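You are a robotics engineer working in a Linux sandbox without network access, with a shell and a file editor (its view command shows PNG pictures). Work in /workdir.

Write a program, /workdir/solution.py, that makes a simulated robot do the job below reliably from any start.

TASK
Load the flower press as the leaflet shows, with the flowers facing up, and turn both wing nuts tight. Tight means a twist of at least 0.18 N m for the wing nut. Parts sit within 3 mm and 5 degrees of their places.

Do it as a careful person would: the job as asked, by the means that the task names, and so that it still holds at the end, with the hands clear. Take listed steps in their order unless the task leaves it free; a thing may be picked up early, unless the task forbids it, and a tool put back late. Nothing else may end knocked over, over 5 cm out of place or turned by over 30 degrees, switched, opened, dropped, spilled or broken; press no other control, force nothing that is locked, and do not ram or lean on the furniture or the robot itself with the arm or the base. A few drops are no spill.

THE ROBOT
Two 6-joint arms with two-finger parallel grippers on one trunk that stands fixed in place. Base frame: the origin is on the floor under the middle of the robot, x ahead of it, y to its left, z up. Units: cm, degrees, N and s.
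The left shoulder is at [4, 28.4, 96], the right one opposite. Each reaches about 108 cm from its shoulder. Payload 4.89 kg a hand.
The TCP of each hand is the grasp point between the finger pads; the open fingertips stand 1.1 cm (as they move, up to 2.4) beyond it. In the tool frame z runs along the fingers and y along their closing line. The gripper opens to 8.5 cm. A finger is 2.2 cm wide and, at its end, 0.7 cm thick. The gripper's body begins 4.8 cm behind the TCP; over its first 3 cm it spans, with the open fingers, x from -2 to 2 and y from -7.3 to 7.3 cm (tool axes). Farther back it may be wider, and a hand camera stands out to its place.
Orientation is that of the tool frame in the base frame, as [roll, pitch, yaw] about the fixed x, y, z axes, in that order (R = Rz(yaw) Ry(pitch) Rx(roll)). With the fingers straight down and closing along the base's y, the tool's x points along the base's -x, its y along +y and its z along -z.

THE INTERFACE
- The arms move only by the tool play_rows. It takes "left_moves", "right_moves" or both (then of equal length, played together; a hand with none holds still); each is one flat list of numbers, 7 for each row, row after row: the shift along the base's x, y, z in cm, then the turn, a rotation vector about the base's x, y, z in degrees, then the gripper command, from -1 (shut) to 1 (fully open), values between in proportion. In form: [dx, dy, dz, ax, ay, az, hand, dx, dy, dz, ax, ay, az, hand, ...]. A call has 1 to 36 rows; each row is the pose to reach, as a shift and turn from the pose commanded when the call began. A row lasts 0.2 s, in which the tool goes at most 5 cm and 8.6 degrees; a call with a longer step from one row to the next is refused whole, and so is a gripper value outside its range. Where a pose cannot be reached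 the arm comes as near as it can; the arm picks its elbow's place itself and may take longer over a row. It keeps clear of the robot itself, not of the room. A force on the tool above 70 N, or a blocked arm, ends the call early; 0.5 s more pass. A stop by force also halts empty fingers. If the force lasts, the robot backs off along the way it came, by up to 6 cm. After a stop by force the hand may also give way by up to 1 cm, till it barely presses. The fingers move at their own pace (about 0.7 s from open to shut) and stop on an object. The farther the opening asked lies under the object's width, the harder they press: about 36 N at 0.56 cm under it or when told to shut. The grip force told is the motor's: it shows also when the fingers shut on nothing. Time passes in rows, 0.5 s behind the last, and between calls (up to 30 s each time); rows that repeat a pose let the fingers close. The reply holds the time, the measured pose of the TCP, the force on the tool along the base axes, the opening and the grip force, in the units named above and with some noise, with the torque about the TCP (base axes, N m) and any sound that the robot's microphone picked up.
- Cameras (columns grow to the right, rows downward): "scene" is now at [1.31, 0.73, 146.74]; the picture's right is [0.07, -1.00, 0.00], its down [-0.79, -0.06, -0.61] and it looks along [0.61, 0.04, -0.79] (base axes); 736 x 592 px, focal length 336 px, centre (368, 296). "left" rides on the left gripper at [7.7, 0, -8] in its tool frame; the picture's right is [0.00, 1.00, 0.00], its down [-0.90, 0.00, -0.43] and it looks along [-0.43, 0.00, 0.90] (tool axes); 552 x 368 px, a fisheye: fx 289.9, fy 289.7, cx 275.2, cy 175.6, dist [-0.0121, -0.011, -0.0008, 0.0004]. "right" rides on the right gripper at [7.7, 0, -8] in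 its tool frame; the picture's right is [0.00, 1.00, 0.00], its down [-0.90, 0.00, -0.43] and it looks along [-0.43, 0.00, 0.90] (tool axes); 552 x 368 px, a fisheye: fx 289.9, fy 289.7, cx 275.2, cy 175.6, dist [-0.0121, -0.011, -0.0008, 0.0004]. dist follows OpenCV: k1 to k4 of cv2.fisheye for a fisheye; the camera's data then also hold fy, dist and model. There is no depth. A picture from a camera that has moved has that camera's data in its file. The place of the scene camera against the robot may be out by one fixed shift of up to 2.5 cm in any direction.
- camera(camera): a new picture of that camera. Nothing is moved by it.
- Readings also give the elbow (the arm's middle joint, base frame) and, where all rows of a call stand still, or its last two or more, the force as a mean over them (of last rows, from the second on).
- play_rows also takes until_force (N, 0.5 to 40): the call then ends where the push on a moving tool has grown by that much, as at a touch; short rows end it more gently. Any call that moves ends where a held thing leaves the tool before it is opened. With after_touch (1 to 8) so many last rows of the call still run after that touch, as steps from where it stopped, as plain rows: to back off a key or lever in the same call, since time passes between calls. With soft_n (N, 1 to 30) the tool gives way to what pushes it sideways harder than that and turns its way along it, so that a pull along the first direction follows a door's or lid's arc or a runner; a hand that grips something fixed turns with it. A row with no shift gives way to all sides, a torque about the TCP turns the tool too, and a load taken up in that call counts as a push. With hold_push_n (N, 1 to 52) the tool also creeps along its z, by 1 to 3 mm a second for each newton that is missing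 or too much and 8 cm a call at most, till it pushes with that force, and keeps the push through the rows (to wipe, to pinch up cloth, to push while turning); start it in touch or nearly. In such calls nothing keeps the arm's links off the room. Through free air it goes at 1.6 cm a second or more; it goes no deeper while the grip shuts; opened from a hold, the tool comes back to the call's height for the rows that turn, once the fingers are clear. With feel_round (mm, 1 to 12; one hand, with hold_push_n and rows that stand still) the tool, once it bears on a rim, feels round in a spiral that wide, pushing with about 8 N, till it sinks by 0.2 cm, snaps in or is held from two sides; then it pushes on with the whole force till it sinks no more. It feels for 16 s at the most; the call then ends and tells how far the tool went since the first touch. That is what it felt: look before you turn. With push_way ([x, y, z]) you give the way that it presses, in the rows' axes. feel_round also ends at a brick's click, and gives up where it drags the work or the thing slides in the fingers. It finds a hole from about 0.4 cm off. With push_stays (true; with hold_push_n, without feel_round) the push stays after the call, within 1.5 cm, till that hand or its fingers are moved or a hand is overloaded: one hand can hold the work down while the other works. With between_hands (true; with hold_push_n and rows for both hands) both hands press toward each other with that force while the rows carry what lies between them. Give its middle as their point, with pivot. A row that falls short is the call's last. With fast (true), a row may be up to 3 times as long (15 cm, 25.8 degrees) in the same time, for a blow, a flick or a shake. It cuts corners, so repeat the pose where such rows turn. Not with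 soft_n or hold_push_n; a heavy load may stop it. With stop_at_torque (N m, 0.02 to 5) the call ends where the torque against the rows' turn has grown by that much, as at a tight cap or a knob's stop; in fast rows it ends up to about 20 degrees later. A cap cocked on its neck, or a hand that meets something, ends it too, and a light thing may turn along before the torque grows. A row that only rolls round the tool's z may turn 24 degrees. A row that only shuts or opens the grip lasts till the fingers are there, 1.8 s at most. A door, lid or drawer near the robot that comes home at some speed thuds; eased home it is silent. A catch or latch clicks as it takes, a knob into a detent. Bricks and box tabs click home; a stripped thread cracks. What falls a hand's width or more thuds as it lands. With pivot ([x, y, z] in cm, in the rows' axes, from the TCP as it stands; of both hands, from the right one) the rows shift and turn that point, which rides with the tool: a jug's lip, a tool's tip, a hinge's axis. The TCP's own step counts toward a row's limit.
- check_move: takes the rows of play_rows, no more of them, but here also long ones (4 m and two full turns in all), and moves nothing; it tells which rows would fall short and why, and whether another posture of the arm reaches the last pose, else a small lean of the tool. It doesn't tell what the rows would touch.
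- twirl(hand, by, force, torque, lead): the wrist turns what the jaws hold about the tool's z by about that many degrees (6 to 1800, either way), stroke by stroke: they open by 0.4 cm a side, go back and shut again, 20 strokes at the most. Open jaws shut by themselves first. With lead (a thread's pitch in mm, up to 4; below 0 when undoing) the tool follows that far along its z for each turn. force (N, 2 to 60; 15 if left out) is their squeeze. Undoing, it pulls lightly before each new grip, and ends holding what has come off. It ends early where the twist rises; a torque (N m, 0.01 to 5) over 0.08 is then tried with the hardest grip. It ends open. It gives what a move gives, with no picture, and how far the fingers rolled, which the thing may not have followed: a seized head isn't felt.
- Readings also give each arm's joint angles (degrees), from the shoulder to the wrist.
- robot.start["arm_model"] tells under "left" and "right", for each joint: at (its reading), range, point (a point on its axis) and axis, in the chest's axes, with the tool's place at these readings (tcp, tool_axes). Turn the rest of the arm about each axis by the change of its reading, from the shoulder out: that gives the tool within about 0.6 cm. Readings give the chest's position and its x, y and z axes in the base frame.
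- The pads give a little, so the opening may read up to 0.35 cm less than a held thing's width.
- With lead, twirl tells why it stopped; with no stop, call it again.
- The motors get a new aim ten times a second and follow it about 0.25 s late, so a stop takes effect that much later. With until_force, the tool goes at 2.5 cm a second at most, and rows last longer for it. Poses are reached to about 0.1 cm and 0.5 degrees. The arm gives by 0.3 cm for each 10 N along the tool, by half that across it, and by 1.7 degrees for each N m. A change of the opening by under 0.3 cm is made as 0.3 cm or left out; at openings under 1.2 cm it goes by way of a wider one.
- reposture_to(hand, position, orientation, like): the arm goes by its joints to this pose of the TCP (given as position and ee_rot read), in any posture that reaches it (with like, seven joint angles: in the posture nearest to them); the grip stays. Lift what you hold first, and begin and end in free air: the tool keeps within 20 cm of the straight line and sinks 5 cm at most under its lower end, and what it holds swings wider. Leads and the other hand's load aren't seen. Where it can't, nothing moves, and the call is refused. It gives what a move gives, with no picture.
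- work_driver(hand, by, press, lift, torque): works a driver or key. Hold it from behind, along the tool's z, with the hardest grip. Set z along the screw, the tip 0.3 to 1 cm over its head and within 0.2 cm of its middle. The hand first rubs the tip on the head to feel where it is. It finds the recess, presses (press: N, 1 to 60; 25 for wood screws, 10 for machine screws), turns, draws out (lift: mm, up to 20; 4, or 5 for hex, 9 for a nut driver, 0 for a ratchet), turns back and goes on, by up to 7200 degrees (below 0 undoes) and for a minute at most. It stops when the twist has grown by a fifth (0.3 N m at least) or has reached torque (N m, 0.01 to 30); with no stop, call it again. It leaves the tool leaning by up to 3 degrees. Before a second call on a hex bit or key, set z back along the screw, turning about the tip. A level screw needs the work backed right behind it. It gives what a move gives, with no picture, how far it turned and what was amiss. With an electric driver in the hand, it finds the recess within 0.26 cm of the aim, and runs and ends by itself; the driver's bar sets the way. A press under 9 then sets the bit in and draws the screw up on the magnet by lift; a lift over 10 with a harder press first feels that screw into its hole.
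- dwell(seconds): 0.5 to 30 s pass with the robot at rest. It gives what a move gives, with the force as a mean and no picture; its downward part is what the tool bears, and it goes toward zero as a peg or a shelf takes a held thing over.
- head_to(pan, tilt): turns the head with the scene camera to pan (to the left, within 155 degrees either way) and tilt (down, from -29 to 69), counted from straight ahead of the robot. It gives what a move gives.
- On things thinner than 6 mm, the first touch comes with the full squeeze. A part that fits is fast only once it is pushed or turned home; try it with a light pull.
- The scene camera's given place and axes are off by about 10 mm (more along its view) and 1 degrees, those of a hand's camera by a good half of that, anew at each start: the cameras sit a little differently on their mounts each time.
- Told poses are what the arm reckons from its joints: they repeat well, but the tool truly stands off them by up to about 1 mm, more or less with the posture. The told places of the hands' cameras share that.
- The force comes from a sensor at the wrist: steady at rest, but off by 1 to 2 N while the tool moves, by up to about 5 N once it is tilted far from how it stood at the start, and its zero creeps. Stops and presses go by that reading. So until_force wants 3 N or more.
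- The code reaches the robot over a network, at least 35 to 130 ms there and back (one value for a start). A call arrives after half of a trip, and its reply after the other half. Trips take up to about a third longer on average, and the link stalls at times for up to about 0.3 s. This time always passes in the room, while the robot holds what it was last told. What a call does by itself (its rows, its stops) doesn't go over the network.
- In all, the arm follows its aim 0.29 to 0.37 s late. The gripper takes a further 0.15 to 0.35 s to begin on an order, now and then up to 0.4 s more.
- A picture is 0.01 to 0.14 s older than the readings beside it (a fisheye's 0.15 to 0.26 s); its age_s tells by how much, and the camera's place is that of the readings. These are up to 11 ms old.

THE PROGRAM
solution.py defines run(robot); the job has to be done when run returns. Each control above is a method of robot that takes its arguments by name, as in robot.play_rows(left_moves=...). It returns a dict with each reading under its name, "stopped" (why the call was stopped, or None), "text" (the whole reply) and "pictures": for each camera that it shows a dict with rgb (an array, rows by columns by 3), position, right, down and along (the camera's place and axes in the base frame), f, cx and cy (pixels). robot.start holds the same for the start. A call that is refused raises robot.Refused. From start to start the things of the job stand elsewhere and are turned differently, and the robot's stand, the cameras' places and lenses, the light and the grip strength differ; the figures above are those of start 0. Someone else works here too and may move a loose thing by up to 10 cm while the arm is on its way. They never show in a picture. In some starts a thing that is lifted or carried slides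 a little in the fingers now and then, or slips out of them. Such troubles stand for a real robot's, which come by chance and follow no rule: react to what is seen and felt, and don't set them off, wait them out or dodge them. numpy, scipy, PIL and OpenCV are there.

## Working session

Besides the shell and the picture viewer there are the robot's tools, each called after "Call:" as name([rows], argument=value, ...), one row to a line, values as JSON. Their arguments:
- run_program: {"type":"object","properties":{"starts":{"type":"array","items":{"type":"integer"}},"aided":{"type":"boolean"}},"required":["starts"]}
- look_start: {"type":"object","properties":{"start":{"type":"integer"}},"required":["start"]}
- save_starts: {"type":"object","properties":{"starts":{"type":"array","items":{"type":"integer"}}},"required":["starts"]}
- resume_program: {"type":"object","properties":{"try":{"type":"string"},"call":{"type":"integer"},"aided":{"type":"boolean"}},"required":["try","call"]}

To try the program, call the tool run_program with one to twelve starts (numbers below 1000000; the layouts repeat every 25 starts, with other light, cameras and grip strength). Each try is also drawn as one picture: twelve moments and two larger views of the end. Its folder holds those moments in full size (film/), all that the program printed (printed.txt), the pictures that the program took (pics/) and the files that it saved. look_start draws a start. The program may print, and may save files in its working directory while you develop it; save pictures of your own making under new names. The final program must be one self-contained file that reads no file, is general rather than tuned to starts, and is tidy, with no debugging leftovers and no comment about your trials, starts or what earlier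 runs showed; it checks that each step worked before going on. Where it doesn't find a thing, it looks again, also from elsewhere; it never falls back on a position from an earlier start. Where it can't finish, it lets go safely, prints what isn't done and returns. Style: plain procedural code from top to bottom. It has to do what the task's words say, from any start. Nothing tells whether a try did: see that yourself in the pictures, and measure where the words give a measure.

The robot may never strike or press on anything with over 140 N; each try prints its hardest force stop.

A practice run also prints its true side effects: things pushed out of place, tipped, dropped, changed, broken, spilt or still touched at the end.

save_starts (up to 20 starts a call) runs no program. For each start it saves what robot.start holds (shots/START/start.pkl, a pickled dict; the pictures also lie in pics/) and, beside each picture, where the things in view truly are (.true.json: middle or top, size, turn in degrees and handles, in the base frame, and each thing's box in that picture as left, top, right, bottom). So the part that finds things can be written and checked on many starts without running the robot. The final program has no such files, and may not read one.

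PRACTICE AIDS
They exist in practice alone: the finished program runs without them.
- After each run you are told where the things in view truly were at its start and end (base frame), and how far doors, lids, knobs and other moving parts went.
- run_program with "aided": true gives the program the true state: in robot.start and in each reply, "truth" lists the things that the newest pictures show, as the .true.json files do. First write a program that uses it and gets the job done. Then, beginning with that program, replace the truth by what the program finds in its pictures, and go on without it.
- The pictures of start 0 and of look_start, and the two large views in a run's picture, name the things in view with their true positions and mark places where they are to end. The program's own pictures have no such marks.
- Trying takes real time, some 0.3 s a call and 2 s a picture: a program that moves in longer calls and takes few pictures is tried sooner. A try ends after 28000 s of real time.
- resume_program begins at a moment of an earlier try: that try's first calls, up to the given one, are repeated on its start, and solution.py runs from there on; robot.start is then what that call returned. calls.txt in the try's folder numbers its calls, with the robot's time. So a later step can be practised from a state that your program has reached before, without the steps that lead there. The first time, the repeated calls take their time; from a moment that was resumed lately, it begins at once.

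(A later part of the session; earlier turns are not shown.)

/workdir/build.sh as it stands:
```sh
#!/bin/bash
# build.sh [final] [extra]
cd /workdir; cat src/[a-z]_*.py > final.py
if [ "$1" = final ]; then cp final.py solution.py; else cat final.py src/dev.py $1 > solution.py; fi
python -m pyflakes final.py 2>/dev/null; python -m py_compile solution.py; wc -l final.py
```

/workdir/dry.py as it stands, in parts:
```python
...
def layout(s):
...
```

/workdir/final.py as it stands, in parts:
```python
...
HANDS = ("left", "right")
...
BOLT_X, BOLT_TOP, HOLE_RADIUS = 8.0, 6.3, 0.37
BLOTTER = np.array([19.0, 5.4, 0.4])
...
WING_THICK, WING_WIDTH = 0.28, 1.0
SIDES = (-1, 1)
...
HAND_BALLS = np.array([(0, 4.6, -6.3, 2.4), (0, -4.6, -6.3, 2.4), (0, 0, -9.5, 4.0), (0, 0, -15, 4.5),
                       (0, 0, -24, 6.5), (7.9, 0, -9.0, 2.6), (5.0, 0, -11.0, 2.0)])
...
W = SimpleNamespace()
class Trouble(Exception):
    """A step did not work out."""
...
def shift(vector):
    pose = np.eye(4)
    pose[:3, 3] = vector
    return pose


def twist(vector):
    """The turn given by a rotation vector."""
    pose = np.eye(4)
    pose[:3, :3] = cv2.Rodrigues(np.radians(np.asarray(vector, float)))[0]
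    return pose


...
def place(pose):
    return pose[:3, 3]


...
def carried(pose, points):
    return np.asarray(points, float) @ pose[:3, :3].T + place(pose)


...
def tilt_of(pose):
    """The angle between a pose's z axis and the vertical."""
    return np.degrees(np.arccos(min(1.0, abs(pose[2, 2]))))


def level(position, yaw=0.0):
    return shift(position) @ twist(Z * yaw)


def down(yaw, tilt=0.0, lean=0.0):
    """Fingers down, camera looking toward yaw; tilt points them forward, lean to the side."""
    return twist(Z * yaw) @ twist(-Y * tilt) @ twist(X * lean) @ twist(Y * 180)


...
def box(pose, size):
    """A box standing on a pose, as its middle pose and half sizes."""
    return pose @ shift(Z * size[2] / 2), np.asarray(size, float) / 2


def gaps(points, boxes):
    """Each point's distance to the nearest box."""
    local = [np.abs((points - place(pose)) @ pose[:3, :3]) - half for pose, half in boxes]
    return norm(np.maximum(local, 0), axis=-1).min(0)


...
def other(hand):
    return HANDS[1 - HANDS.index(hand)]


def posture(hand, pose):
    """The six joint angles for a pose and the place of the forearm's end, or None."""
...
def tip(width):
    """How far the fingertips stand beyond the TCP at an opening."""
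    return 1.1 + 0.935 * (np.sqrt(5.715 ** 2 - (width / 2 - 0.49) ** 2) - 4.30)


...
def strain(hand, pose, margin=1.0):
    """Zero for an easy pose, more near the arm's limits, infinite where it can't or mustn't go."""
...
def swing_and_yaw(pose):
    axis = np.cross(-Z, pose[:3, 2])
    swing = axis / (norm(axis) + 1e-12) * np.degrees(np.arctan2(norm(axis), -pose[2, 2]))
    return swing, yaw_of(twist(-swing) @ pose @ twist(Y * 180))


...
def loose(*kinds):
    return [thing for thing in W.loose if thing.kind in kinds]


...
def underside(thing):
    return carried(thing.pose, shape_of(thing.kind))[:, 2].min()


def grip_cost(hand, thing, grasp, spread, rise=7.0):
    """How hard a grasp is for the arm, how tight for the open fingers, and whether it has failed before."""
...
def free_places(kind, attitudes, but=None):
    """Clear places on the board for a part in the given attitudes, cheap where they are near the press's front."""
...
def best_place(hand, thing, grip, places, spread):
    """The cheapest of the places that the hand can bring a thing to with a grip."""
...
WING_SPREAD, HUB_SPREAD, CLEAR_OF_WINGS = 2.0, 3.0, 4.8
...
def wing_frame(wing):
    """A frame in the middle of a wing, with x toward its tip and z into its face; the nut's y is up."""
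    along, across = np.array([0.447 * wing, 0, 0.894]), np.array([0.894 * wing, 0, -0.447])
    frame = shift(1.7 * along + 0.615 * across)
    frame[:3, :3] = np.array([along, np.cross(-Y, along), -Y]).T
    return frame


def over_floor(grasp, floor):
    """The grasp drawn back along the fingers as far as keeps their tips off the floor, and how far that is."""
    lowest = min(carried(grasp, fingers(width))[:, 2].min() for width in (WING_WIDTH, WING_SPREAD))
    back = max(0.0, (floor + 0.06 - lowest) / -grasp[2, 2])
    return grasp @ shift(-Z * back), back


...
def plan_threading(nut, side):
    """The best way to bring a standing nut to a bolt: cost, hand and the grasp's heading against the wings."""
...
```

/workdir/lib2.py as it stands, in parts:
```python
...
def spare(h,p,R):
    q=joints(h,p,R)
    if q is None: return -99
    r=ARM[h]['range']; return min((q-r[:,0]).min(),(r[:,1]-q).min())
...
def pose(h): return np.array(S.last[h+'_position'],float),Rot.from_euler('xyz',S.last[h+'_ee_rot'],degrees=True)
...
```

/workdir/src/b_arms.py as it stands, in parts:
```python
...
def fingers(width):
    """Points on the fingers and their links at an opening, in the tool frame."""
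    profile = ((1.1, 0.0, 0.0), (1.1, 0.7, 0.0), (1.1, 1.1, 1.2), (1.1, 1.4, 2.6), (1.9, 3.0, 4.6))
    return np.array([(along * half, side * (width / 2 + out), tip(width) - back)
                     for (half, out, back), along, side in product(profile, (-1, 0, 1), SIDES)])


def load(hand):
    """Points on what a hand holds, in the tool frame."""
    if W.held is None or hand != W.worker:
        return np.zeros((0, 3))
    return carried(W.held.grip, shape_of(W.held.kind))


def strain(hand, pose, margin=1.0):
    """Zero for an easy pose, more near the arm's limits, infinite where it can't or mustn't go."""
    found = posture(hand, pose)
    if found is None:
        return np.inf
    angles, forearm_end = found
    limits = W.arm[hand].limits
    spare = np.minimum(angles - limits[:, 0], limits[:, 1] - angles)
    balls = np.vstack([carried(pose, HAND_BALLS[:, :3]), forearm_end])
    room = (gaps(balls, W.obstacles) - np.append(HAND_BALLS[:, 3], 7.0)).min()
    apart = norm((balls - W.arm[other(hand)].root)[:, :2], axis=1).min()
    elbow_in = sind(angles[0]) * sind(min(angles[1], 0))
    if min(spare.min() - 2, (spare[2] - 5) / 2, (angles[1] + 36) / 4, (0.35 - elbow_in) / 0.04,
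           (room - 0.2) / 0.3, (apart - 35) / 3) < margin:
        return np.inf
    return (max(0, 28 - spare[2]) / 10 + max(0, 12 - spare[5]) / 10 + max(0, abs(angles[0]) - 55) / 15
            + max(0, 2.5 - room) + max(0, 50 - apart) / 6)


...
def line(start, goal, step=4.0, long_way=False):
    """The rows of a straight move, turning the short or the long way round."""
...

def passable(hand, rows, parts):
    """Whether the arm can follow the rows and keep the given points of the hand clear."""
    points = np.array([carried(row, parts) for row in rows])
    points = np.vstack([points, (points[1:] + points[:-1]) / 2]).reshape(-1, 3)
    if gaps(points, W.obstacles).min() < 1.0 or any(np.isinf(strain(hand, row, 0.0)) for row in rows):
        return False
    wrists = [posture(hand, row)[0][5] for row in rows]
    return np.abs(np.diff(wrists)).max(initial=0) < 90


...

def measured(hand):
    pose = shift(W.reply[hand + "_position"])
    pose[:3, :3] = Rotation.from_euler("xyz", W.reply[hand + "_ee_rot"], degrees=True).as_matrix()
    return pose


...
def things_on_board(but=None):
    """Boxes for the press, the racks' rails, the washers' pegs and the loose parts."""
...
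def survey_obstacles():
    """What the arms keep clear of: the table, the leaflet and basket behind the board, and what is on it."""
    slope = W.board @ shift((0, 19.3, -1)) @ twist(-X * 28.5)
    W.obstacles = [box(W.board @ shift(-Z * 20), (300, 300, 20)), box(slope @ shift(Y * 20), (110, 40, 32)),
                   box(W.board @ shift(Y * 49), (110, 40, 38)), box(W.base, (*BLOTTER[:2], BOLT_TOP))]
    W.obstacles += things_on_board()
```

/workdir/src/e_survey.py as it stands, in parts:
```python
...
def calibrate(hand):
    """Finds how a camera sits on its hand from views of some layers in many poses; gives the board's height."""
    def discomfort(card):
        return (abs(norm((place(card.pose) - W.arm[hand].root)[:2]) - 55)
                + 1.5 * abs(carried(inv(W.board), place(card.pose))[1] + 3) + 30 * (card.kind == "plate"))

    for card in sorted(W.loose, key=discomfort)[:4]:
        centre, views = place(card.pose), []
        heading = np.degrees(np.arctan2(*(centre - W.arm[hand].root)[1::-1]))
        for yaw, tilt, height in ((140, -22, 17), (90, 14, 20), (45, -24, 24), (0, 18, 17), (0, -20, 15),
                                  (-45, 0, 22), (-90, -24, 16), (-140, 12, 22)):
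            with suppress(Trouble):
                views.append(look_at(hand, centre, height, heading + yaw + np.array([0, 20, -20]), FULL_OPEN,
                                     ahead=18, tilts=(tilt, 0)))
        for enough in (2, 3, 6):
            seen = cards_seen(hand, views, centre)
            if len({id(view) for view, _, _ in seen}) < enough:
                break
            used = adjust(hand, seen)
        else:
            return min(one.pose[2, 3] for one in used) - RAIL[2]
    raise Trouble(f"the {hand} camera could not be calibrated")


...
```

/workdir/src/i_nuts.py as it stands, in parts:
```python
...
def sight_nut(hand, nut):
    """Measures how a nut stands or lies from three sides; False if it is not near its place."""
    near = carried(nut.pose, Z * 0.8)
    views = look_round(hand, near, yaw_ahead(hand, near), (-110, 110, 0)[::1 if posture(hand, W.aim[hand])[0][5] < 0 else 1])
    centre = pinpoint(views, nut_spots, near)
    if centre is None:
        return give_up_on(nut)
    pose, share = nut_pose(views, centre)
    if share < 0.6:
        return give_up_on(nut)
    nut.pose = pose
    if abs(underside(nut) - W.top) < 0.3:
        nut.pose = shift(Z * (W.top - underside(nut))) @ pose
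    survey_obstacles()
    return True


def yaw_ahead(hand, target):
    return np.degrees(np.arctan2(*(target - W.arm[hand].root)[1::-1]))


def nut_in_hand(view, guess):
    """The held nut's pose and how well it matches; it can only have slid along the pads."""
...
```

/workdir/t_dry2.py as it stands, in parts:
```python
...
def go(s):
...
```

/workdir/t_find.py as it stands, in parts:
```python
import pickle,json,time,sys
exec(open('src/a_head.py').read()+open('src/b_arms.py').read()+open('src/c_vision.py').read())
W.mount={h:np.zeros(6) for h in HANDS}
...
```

```bash
cd /workdir && cat dry.py t_dry.py t_dry2.py t_a.py show.py; ls runs
```

```text
"""Dry run: perfect kinematics, vision answers with the belief."""
import pickle,json,time,sys,os
exec(open('final.py').read())
class Fake:
    def __init__(s,st): s.start=st; s.rows=0; s.calls=0; s.state={k:v for k,v in st.items() if k!='pictures'}
    def play_rows(s,**kw):
        for h in HANDS:
            if h+'_moves' in kw:
                r=np.array(kw[h+'_moves']).reshape(-1,7); p=W.aim[h]; q=shift(place(p)+r[-1,:3])@twist(r[-1,3:6])@axes(p)
                prev=np.zeros(7)
                for x in r:
                    assert norm(x[:3]-prev[:3])<=5.001*(3 if kw.get('fast') else 1),(x,prev)
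                    a=norm(turn_of(twist(x[3:6])@twist(-prev[3:6]))); assert a<=8.601*(3 if kw.get('fast') else 1) or (a<=24 and norm(x[:3]-prev[:3])<.05),(a,x,prev); prev=x
                s.state[h+'_position']=place(q).tolist(); s.state[h+'_ee_rot']=Rotation.from_matrix(q[:3,:3]).as_euler('xyz',degrees=True).tolist()
                s.state[h+'_gripper_width']=(r[-1,6]+1)*4.25; s.rows+=len(r)
        s.calls+=1
        return dict(s.state,stopped=None,text='')
def layout(s):
    st=pickle.load(open(f'shots/{s}/start.pkl','rb')); th={}
    for c in ['scene','left','right']:
        for t in json.load(open(f'shots/{s}/pics/000_{c}.true.json'))['things']: th[(t['name'],tuple(t['centre']))]=t
    begin(Fake(st)); th=list(th.values())
    pl=[t for t in th if t['name']=='press plate'][0]; B=level((*pl['centre'][:2],75),pl['yaw'])@shift((-26.5,4.1,0))
    cards=[SimpleNamespace(kind=k,pose=B@shift((x,y,1)),merit=1) for k,x,y in [('plain',-26.5,-12.5),('pink',-26.5,-4.1),('plain',-26.5,4.3),('yellow',-26.5,12.7),('plate',26.5,-4.1),('blue',26.5,4.3),('plain',26.5,12.7)]]
    b=[t for t in th if t['name']=='press base'][0]
    return th,B,cards,level((*b['centre'][:2],75),b['yaw'])
def replay(path, mount=None):
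    s=pickle.load(open(path,'rb')); vars(W).update(pickle.loads(s['W'])); W.reply=s['reply']
    if mount is not None: W.mount[s['hand']]=np.array(mount)
    v=make_view(s['pic'],s['hand']); v.rgb=s['pic']['rgb']; v.truth=s['truth']; v.hand=s['hand']; v.ctx=s['ctx']; return v
exec(open('dry.py').read())
import traceback
class Ref(Exception): pass
Fake.Refused=Ref
def look(hand): return SimpleNamespace(hand=hand,tool=measured(hand),pose=measured(hand)@shift(CAMERA),covers=[])
def fit(views,pose,*a,**k): return pose,1.0
def fit_base(view,pose,*a): return pose,1.0
def kind_of(v,pose,size): return min(W.loose,key=lambda c:norm(place(c.pose)-place(pose))).kind
def holding(*a): return True
def check_grip(v): pass
def pinpoint(views,f,near): return near
def nut_pose(views,c):
    n=min(loose('nut'),key=lambda n:norm(place(n.pose)-c)); return n.pose,1.0
_lift=lift
def lift(hand,h,**o):
    _lift(hand,h,**o); return o.get('until_force')==4
UF=[0]
def upward_force(h): UF[0]-=4; return UF[0]
_tn=turn_nut
def turn_nut(side,a,**o):
    _tn(side,a,**o); W.reply[W.worker+'_ft_torque']=[0,0,0.5]; return W.nuts[side].turned>700
_pw=pinch_wings
def pinch_wings(*a): return _pw(*a)[0],0
def cards_seen(hand,views,c): O.append(f'cal{hand[0]}{len(views)}'); return [(v,0,0) for v in views]
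def adjust(h,s): return W.loose
_take=take
def take(hand,thing,grasp,*a,**k):
    O.append(f"{thing.kind[:3]}:{hand[0]}"+(f"t{tilt_of(grasp):.0f}" if tilt_of(grasp)>1 else '')+(('W' if a[1]<1.1 else 'H') if thing.kind=='nut' else '')); _take(hand,thing,grasp,*a,**k)
def recover(): raise
for s in map(int,sys.argv[1:]):
    th,B,cards,base=layout(s); O=[]; t0=time.time(); rng=np.random.default_rng(s)
    for c in cards: c.lost=False
    W.loose=cards; W.base=base; lay_out_board()
    try:
        for h in HANDS: calibrate(h)
        O=O[::3]
        for k in ORDER: persist(load_layer,k)
        for x in (22.5,30.5): W.loose.append(SimpleNamespace(kind='washer',pose=shift(carried(B,(x,-12,.8))),lost=False))
        for t in th:
            if t['name']=='wing nut':
                if t['tilt']<45: p=level((*t['centre'][:2],75),t['yaw'])
                else:
                    p=level((*t['centre'][:2],75.72),t['yaw'])@twist(X*90)@twist(Z*rng.choice([-19,19,0]))@shift(-Z*.94)
                W.loose.append(SimpleNamespace(kind='nut',pose=p,lost=False))
        assert len(loose('nut'))==2
        survey_obstacles()
        for side in SIDES: persist(fit_washer,side)
        for side in SIDES: persist(start_nut,side); persist(run_down,side); O.append('/%.1f'%plan_turning(W.nuts[side].hand,side)[0])
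        for side in SIDES: persist(tighten,side)
        for h in HANDS: park(h)
    except Exception as e: O.append('FAIL '+repr(e)+' '+' < '.join(f.name for f in traceback.extract_tb(e.__traceback__)[::-1][:7]))
    print(s,' '.join(O),f'rows {W.robot.rows} calls {W.robot.calls} {time.time()-t0:.0f}s',flush=True)
exec(open('dry.py').read())
import traceback
class Ref(Exception): pass
Fake.Refused=Ref
def look(hand): return SimpleNamespace(hand=hand,tool=measured(hand),pose=measured(hand)@shift(CAMERA),covers=[])
def fit(views,pose,*a,**k): return pose,1.0
def fit_base(view,pose,*a): return pose,1.0
def kind_of(v,pose,size): return min(W.loose,key=lambda c:norm(place(c.pose)-place(pose))).kind
def holding(*a): return True
def check_grip(v): pass
def pinpoint(views,f,near): return near
def nut_pose(views,c):
    n=min(loose('nut'),key=lambda n:norm(place(n.pose)-c)); return n.pose,1.0
_lift=lift
def lift(hand,h,**o):
    _lift(hand,h,**o); return o.get('until_force')==4
UF=[0]
def upward_force(h): UF[0]-=4; return UF[0]
_tn=turn_nut
def turn_nut(side,a,**o):
    _tn(side,a,**o); W.reply[W.worker+'_ft_torque']=[0,0,0.5]; return W.nuts[side].turned>700
_pw=pinch_wings
def pinch_wings(*a): return _pw(*a)[0],0
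def cards_seen(hand,views,c): O.append(f'cal{hand[0]}{len(views)}'); return [(v,0,0) for v in views]
def adjust(h,s): return W.loose
_take=take
def take(hand,thing,grasp,*a,**k):
    O.append(f"{thing.kind[:3]}:{hand[0]}"+(f"t{tilt_of(grasp):.0f}" if tilt_of(grasp)>1 else '')+(('W' if a[1]<1.1 else 'H') if thing.kind=='nut' else '')); _take(hand,thing,grasp,*a,**k)
def recover(): raise
def go(s):
    global O,B,th
    th,B,cards,base=layout(s); O=[]; t0=time.time(); rng=np.random.default_rng(s)
    for c in cards: c.lost=False
    W.loose=cards; W.base=base; lay_out_board()
    try:
        for h in HANDS: calibrate(h)
        O=O[::3]
        for k in ORDER: persist(load_layer,k)
        for x in (22.5,30.5): W.loose.append(SimpleNamespace(kind='washer',pose=shift(carried(B,(x,-12,.8))),lost=False))
        for t in th:
            if t['name']=='wing nut':
                if t['tilt']<45: p=level((*t['centre'][:2],75),t['yaw'])
                else:
                    p=level((*t['centre'][:2],75.72),t['yaw'])@twist(X*90)@twist(Z*rng.choice([-19,19,0]))@shift(-Z*.94)
                W.loose.append(SimpleNamespace(kind='nut',pose=p,lost=False))
        assert len(loose('nut'))==2
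        survey_obstacles()
        for side in SIDES: persist(fit_washer,side)
        for side in SIDES: persist(start_nut,side); persist(run_down,side); O.append('/%.1f'%plan_turning(W.nuts[side].hand,side)[0])
        for side in SIDES: persist(tighten,side)
        for h in HANDS: park(h)
    except Exception as e: O.append('FAIL '+repr(e)+' '+' < '.join(f.name for f in traceback.extract_tb(e.__traceback__)[::-1][:7]))
    print(s,' '.join(O),f'rows {W.robot.rows} calls {W.robot.calls} {time.time()-t0:.0f}s',flush=True)
exec(open('t_dry2.py').read())
def why(hand,pose):
    f=posture(hand,pose)
    if f is None: return 'unreachable'
    a,fe=f; balls=np.vstack([carried(pose,HAND_BALLS[:,:3]),fe]); room=gaps(balls,W.obstacles)-np.append(HAND_BALLS[:,3],7.0)
    return a.round(0).tolist(),'room',room.min().round(1),int(room.argmin()),'apart',norm((balls-W.arm[other(hand)].root)[:,:2],axis=1).min().round(0),round(strain(hand,pose),1)
bf=lambda p: carried(inv(W.board),place(p)).round(1)
go(23); print([why(h,W.aim[h]) for h in HANDS],[place(W.aim[h]) for h in HANDS],_ if 0 else place(W.board),yaw_of(W.board))
go(2); w=loose('washer')[0]; print(place(w.pose),place(W.board),yaw_of(W.board))
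for h in HANDS: print(h,[why(h,w.pose@twist(Z*y)@washer_grip(0)) for y in (0,180)], vantage(h,place(w.pose),14,np.arange(0,360,30),27)[0])
print(plan_washer(w,1))
go(11); print(place(W.board),yaw_of(W.board),bf(W.base),yaw_of(inv(W.board)@W.base),[(bf(n.pose),place(n.pose).round(1), carried(inv(W.base),place(n.pose)).round(1), (inv(W.base)@n.pose)[:3,2].round(1)) for n in loose('nut')])
go(10); print(place(W.board),yaw_of(W.board),bf(W.base),yaw_of(inv(W.board)@W.base),[(bf(n.pose),place(n.pose).round(1),plan_standing(n)[:2],plan_shifting(n)[:2]) for n in loose('nut')])
go(18); n=loose('nut')[0]; print(bf(n.pose),place(n.pose),plan_threading(n,1),why('right',W.aim['right']),[why('right',hub_grasp(n,y)) for y in (-22.5,157.5)])
import sys,pickle,cv2,numpy as np
# show.py run cols scale n...
run,cols,sc=sys.argv[1],int(sys.argv[2]),float(sys.argv[3]); ims=[]
import glob
d=glob.glob(f'runs/{run}*')[0]
for n in sys.argv[4:]:
    s=pickle.load(open(f'{d}/p{int(n):03d}.pkl','rb')); im=s['pic']['rgb'][...,::-1].copy()
    im=cv2.resize(im,None,fx=sc,fy=sc,interpolation=cv2.INTER_CUBIC if sc>1 else cv2.INTER_AREA)
    cv2.putText(im,f"{n} {s['hand']} {'/'.join(s['ctx'][-2:])}",(4,14),0,0.45,(0,255,0),1); ims.append(im)
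while len(ims)%cols: ims.append(np.zeros_like(ims[0]))
cv2.imwrite('m.png',np.vstack([np.hstack(ims[i:i+cols]) for i in range(0,len(ims),cols)]))
002_start1
004_start18
005_start18
006_start18
007_start18
008_start18
009_start18
010_start18
011_start18
012_start18
013_start11
013_start17
014_start18
015_start18
016_start18
017_start18
018_start18
019_start18
020_start18
021_start18
022_start18
023_start18
024_start18
025_start18
026_start18
```

```bash
cd /workdir && ./build.sh && python t_a.py 2>&1 | cut -c1-700
```

```text
1694 final.py
23 call0 call0 call0 call0 FAIL Trouble('the left camera could not be calibrated') calibrate < go rows 0 calls 0 3s
[([29.0, 22.0, 74.0, 96.0, 90.0, 29.0], 'room', np.float64(23.3), 2, 'apart', np.float64(58.0), 0.0), ([-46.0, -35.0, 121.0, 86.0, 90.0, -46.0], 'room', np.float64(38.1), 0, 'apart', np.float64(87.0), inf)] [array([ 56.07,  -1.46, 107.19]), array([ 32.65, -50.28, 109.18])] [ 54.1 -33.   75. ] -90.0
Trying again: the right camera can't get round it
2 call8 calr8 pin:l pla:l blu:r pla:l yel:l pla:lt20 pla:l pla:r was:lt14 FAIL Trouble("the right camera can't get round it") look_round < sight_washer < fit_washer < persist < persist < go rows 1542 calls 157 2s
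[ 81.64228355 -29.3145707   75.8       ] [68.63151878  0.80817818 75.        ] -45.0
left ['unreachable', 'unreachable'] 3.5
right [([-1.0, 50.0, 73.0, 123.0, 90.0, -1.0], 'room', np.float64(6.6), 0, 'apart', np.float64(97.0), 0.0), ([-1.0, 50.0, 73.0, 123.0, 90.0, 179.0], 'room', np.float64(6.6), 0, 'apart', np.float64(97.0), inf)] 0.0
(np.float64(0.30182474602044), 'right', 0, 0, 90)
Trying again: the nut is out of reach
11 call8 calr6 pin:l pla:l blu:lt8 pla:l yel:l pla:lt16 pla:l was:l was:l FAIL Trouble('the nut is out of reach') start_nut < persist < persist < go rows 1434 calls 155 1s
[68.63151878 22.00817818 75.        ] -45.0 [0.1 4.9 0. ] 5.81353709964777e-16 [(array([ 1.2, -6. ,  0.7]), array([65.3, 16.9, 75.7]), array([  1.2, -10.8,   0.7]), array([ 0.5, -0.9,  0. ])), (array([ 1. , -2.3,  0.7]), array([67.7, 19.7, 75.7]), array([ 1. , -7.1,  0.7]), array([ 1., -0.,  0.]))]
10 call8 calr8 pin:r pla:r blu:rt8 pla:r yel:r pla:rt27 pla:r pla:r was:r was:r nut:rW nut:lt15W nut:lH /0.3 nut:lt12W nut:lW nut:lW nut:lW nut:lW nut:lW nut:lW nut:lW nut:lW nut:lW nut:lW nut:lW nut:lW nut:lW FAIL Trouble('it got no further') persist < go rows 4092 calls 458 5s
[72.23151878 -2.69182182 75.        ] -45.0 [-0.   4.8  0. ] 5.81353709964777e-16 [(array([ 0. , -9. ,  0.8]), array([65.9, -9.1, 75.8]), (inf, None), (np.float64(0.24999999999904787), 'left'))]
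Trying again: the right arm has no way there
18 call8 calr8 pin:r pla:r blu:r pla:r yel:r pla:r pla:r was:rt14 was:r nut:rt20W nut:rt12H nut:rH /0.3 nut:rt20W FAIL Trouble('the right arm has no way there') route < travel < take < take < start_nut < persist < persist rows 1988 calls 222 3s
[-5.2 -4.   0.7] [ 40.05869673 -32.77002926  75.71839528] (inf, 'left', -22.5) ([-8.0, 2.0, 144.0, 146.0, 90.0, -22.0], 'room', np.float64(5.5), 1, 'apart', np.float64(78.0), np.float64(0.8)) [([-33.0, 51.0, 108.0, 69.0, 61.0, -86.0], 'room', np.float64(-5.8), 4, 'apart', np.float64(91.0), inf), ([-33.0, 51.0, 108.0, 69.0, 61.0, 94.0], 'room', np.float64(-5.8), 4, 'apart', np.float64(91.0), inf)]
```

```bash
cd /workdir && ls runs/026_start18 | head -100 | tr '\n' ' '; ls runs/017_start18 | tr '\n' ' '; ls runs/017_start18/pics | wc -l; for r in 014 015 016 018 019 020 021; do ls runs/${r}_start18/pics | wc -l; done
```

```text
calls.txt film film.png p001.pkl p002.pkl p003.pkl p004.pkl p005.pkl p006.pkl p007.pkl p008.pkl p009.pkl p010.pkl p011.pkl p012.pkl p013.pkl p014.pkl p015.pkl p016.pkl p017.pkl p018.pkl p019.pkl p020.pkl p021.pkl p022.pkl p023.pkl p024.pkl p025.pkl p026.pkl p027.pkl p028.pkl p029.pkl p030.pkl p031.pkl p032.pkl p033.pkl p034.pkl p035.pkl p036.pkl p037.pkl p038.pkl p039.pkl p040.pkl p041.pkl p042.pkl p043.pkl p044.pkl p045.pkl p046.pkl p047.pkl p048.pkl p049.pkl p050.pkl p051.pkl p052.pkl p053.pkl pics printed.txt solution.py calls.txt film film.png n00.pkl n00.png n01.pkl n01.png n02.pkl n02.png n03.pkl n03.png n04.pkl n04.png n05.pkl n05.png n06.pkl n06.png n07.pkl n07.png n08.pkl n08.png n10.pkl n10.png n11.pkl n11.png n12.pkl n12.png n13.pkl n13.png n14.pkl n14.png n15.pkl n15.png n16.pkl n16.png n17.pkl n17.png n18.pkl n18.png pics printed.txt s0.pkl s0.png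 s1.pkl s1.png solution.py 40
0
8
8
24
12
4
8ls: cannot access 'runs/014_start18/pics': No such file or directory
```

```bash
cd /workdir && cat > t_b.py <<'EOF'
exec(open('t_dry2.py').read())
def why(hand,pose):
    f=posture(hand,pose)
    if f is None: return 'unreachable'
    a,fe=f; balls=np.vstack([carried(pose,HAND_BALLS[:,:3]),fe]); room=gaps(balls,W.obstacles)-np.append(HAND_BALLS[:,3],7.0)
    return a.round(0).tolist(),'room',float(room.min().round(1)),int(room.argmin()),'apart',float(norm((balls-W.arm[other(hand)].root)[:,:2],axis=1).min().round(0)),round(float(strain(hand,pose)),1)
bf=lambda p: carried(inv(W.board),place(p)).round(1)
def explain(nut):
    print('nut',bf(nut.pose),'axis',nut.pose[:3,2].round(2),'roll',np.degrees(np.arcsin(nut.pose[2,0])).round(0))
    places = free_places("nut", [twist(Z * yaw) @ twist(X * 22) for yaw in range(0, 360, 30)], but=nut)
    for slant, hand, wing in product((20,), HANDS, SIDES):
        corner = nut.pose @ wing_frame(wing) @ shift((-0.6, 0, 0.25))
        grasp, back = over_floor(corner @ twist(-Y * slant) @ shift((1.1, 0, -tip(WING_WIDTH))), underside(nut))
        print(' ',slant,hand,wing,round(back,2),why(hand,grasp),why(hand,shift(Z*7)@grasp)[-1],grip_cost(hand,nut,grasp,WING_SPREAD),best_place(hand, nut, inv(grasp) @ nut.pose, places, WING_SPREAD)[0])
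if __name__=='__main__':
    go(10); [explain(n) for n in loose('nut')]
    go(11); [explain(n) for n in loose('nut')]
    go(2); print([why(h,W.aim[h]) for h in HANDS],[place(W.aim[h]).round(0) for h in HANDS],[swing_and_yaw(W.aim[h]) for h in HANDS])
    go(18); print([why(h,W.aim[h]) for h in HANDS],[place(W.aim[h]).round(0) for h in HANDS],[swing_and_yaw(W.aim[h]) for h in HANDS]); print([(bf(n.pose),tilt_of(n.pose),plan_threading(n,1)) for n in loose('nut')])
EOF
python t_b.py 2>&1 | cut -c1-500
```

```text
10 call8 calr8 pin:r pla:r blu:rt8 pla:r yel:r pla:rt27 pla:r pla:r was:r was:r nut:rW nut:lt15W nut:lH /0.3 nut:lt12W nut:lW nut:lW nut:lW nut:lW nut:lW nut:lW nut:lW nut:lW nut:lW nut:lW nut:lW nut:lW nut:lW FAIL Trouble('it got no further') persist < go rows 4092 calls 458 5s
nut [ 0.  -9.   0.8] axis [ 0.67  0.74 -0.  ] roll -0.0
  20 left -1 0.33 ([25.0, 62.0, 48.0, 96.0, 76.0, -135.0], 'room', -0.4, 5, 'apart', 73.0, inf) 0.0 inf 0.26221871999613827
  20 left 1 0.33 ([22.0, 49.0, 79.0, 130.0, 70.0, -83.0], 'room', -2.1, 5, 'apart', 69.0, inf) 0.0 inf 0.23992030104152526
  20 right -1 0.33 ([18.0, 53.0, 64.0, 97.0, 91.0, 176.0], 'room', -0.4, 5, 'apart', 78.0, inf) inf inf 0.23992030104152526
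  20 right 1 0.33 ([25.0, 49.0, 73.0, 109.0, 105.0, 132.0], 'room', -2.1, 5, 'apart', 69.0, inf) 0.0 inf 0.23992030104152526
Trying again: the nut is out of reach
11 call8 calr6 pin:l pla:l blu:lt8 pla:l yel:l pla:lt16 pla:l was:l was:l FAIL Trouble('the nut is out of reach') start_nut < persist < persist < go rows 1434 calls 155 1s
nut [ 1.2 -6.   0.7] axis [-0.29 -0.96  0.  ] roll -19.0
  20 left -1 0.13 ([20.0, 41.0, 90.0, 120.0, 107.0, 65.0], 'room', 5.2, 1, 'apart', 71.0, 0.0) 0.0 0.0 0.3333639395534878
  20 left 1 1.68 ([20.0, 55.0, 61.0, 87.0, 107.0, 120.0], 'room', 3.8, 1, 'apart', 78.0, 0.0) 0.0 0.0 0.3333639395534878
  20 right -1 0.13 ([29.0, 52.0, 73.0, 132.0, 71.0, -13.0], 'room', 5.2, 1, 'apart', 61.0, 0.0) 0.0 0.0 0.3333639395534878
  20 right 1 1.68 ([24.0, 60.0, 56.0, 106.0, 58.0, -76.0], 'room', 3.8, 1, 'apart', 67.0, 0.0) 0.0 0.0 0.3333639395534878
nut [ 1.  -2.3  0.7] axis [ 0.71 -0.71  0.  ] roll -19.0
  20 left -1 0.13 ([11.0, 48.0, 73.0, 101.0, 92.0, 117.0], 'room', -0.9, 1, 'apart', 83.0, inf) 0.0 inf 0.6046889405552927
  20 left 1 1.68 ([5.0, 57.0, 56.0, 81.0, 82.0, 161.0], 'room', -1.7, 1, 'apart', 90.0, inf) 0.0 inf 0.6046889405552927
  20 right -1 0.13 ([30.0, 74.0, 23.0, 83.0, 75.0, -77.0], 'room', -0.9, 1, 'apart', 66.0, inf) 1.6 inf 0.6046889405552927
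  20 right 1 1.68 unreachable e inf 0.6046889405552927
Trying again: the right camera can't get round it
2 call8 calr8 pin:l pla:l blu:r pla:l yel:l pla:lt20 pla:l pla:r was:lt14 FAIL Trouble("the right camera can't get round it") look_round < sight_washer < fit_washer < persist < persist < go rows 1540 calls 157 2s
[([17.0, 66.0, 28.0, 94.0, 90.0, -142.0], 'room', 4.9, 5, 'apart', 86.0, 0.2), ([-48.0, -10.0, 96.0, 87.0, 90.0, -8.0], 'room', 44.9, 0, 'apart', 103.0, 0.0)] [array([86.,  4., 86.]), array([ 44., -64., 116.])] [(array([-3.07907534e-19,  8.02126549e-19,  0.00000000e+00]), np.float64(-159.0)), (array([-5.52279153e-19, -6.58180665e-19,  0.00000000e+00]), np.float64(-40.0))]
Trying again: the right arm has no way there
18 call8 calr8 pin:r pla:r blu:r pla:r yel:r pla:r pla:r was:rt14 was:r nut:rt20W nut:rt12H nut:rH /0.3 nut:rt20W FAIL Trouble('the right arm has no way there') route < travel < take < take < start_nut < persist < persist rows 1988 calls 222 3s
[([-48.0, -10.0, 96.0, 87.0, 90.0, -8.0], 'room', 44.9, 0, 'apart', 103.0, 0.0), ([-8.0, 2.0, 144.0, 146.0, 90.0, -22.0], 'room', 5.5, 1, 'apart', 78.0, 0.8)] [array([ 44.,  64., 116.]), array([ 41., -33.,  82.])] [(array([ 5.52279153e-19, -6.58180665e-19,  0.00000000e+00]), np.float64(40.0)), (array([ 2.06391425e-19, -8.34036348e-19,  0.00000000e+00]), np.float64(13.899242339680148))]
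[(array([-5.2, -4. ,  0.7]), np.float64(90.0), (inf, 'left', -22.5))]
```

```bash
cd /workdir && python - <<'EOF'
import re
p='src/b_arms.py'; s=open(p).read()
s=s.replace('''    if min(spare.min() - 2, (spare[2] - 5) / 2, (angles[1] + 36) / 4, (0.35 - elbow_in) / 0.04,
           (room - 0.2) / 0.3, (apart - 35) / 3) < margin:
        return np.inf
''','''    leeway = min(spare.min() - 2, (spare[2] - 5) / 2, (angles[1] + 36) / 4, (0.35 - elbow_in) / 0.04, (apart - 35) / 3)
    if leeway < margin or room < 0.2 + 0.3 * max(margin, 0):
        return np.inf
''')
a=s.index('def passable('); b=s.index('def measured(')
s=s[:a]+'''def passable(hand, rows, parts, margin):
    """Whether the arm can follow the rows and keep the given points of the hand clear."""
    points = np.array([carried(row, parts) for row in rows])
    points = np.vstack([points, (points[1:] + points[:-1]) / 2]).reshape(-1, 3)
    if gaps(points, W.obstacles).min() < 1.0 or any(np.isinf(strain(hand, row, margin)) for row in rows):
        return False
    wrists = [posture(hand, row)[0][5] for row in rows]
    return np.abs(np.diff(wrists)).max(initial=0) < 90


def crossing(hand, start, goal, parts, margin):
    """Rows that go up, across and down to a pose, as low as is safe, or None."""
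    for height in W.top + np.array([0, 6, 9, 12, 16, 22, 30, 38]):
        one, two = (shift(Z * max(0, height - end[2, 3])) @ end for end in (start, goal))
        for long_way in (False, True):
            across = line(one, two, long_way=long_way)
            if passable(hand, [one] + across, parts, margin):
                return line(start, one) + across + line(two, goal)
    return None


def yaw_ahead(hand, target):
    return np.degrees(np.arctan2(*(target - W.arm[hand].root)[1::-1]))


def route(hand, goal, width):
    """Rows to a pose, straight across or else by way of easy poses nearer to the shoulder."""
    start = W.aim[hand]
    parts = np.vstack([fingers(width), fingers(W.width[hand]), load(hand)])
    hubs = [level(W.arm[hand].root, yaw_ahead(hand, place(end))) @ shift((50, 0, 6)) @ down(0) for end in (start, goal)]
    for margin, stops in product((0, -4), ([], hubs[:1], hubs[1:], hubs)):
        poses = [start, *stops, goal]
        legs = [crossing(hand, one, two, parts, margin) for one, two in zip(poses, poses[1:])]
        if all(legs):
            return sum(legs, [])
    raise Trouble(f"the {hand} arm has no way there")


'''+s[b:]
s=s.replace('''    W.obstacles = [box(W.board @ shift(-Z * 20), (300, 300, 20)), box(slope @ shift(Y * 20), (110, 40, 32)),
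                   box(W.board @ shift(Y * 49), (110, 40, 38)), box(W.base, (*BLOTTER[:2], BOLT_TOP))]
    W.obstacles += things_on_board()
''','''    W.obstacles = [box(W.board @ shift(-Z * 20), (300, 300, 20)), box(slope @ shift(Y * 20), (110, 40, 32)),
                   box(W.board @ shift(Y * 49), (110, 40, 38))] + things_on_board()
''')
open(p,'w').write(s)
p='src/i_nuts.py'; s=open(p).read()
s=s.replace('''def yaw_ahead(hand, target):
    return np.degrees(np.arctan2(*(target - W.arm[hand].root)[1::-1]))


''','')
s=s.replace("(-110, 110, 0)[::1 if posture(hand, W.aim[hand])[0][5] < 0 else 1])","(-110, 110, 0))")
open(p,'w').write(s)
p='src/e_survey.py'; s=open(p).read()
s=s.replace('''        heading = np.degrees(np.arctan2(*(centre - W.arm[hand].root)[1::-1]))
''','''        heading = yaw_ahead(hand, centre)
''')
open(p,'w').write(s)
EOF
./build.sh; python t_dry.py 23 2 18 17 11 10 | cut -c1-300; python -c "
exec(open('dry.py').read()); layout(0); print(W.arm['left'])"
```

```text
1704 final.py
23 call8 calr8 pin:r pla:r blu:r pla:r yel:r pla:r pla:r was:r was:r nut:rt20W nut:rH /0.3 nut:rt15W nut:rH /0.3 rows 2442 calls 293 2s
2 call8 calr8 pin:l pla:l blu:r pla:l yel:l pla:lt20 pla:l pla:r was:lt14 was:r nut:rt20W nut:lH /1.6 nut:lt20W nut:lH /0.3 rows 2945 calls 324 3s
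18 call8 calr8 pin:r pla:r blu:r pla:r yel:r pla:r pla:r was:rt14 was:r nut:rt20W nut:rt12H nut:rH /0.3 nut:rt20W nut:rH /0.3 rows 2594 calls 308 3s
17 call8 calr8 pin:r pla:r blu:r pla:r yel:r pla:r pla:r was:rt14 was:r nut:rH /0.7 nut:rt20W nut:rt12H nut:rH /0.3 rows 2440 calls 281 2s
Trying again: the nut is out of reach
11 call8 calr6 pin:l pla:l blu:lt8 pla:l yel:l pla:lt16 pla:l was:l was:l FAIL Trouble('the nut is out of reach') start_nut < persist < persist < <module> rows 1440 calls 155 1s
10 call8 calr8 pin:r pla:r blu:rt8 pla:r yel:r pla:rt21 pla:r pla:r was:r was:r nut:rt15W nut:rH /0.3 nut:rt12W nut:lt15W nut:lH /1.0 rows 2911 calls 326 3s
namespace(side=1, root=array([ 6.01, 42.02, 95.99]), upper=np.float64(42.50031438495589), fore=np.float64(39.205515250496205), aside=np.float64(13.404805), link=np.float64(9.972806118074788), hand=np.float64(24.217809999999997), limits=array([[-170.,  170.],
       [ -95.,  112.],
       [   2.,  164.],
       [ -66.,  273.],
       [-170.,  170.],
       [-175.,  175.]]))
```

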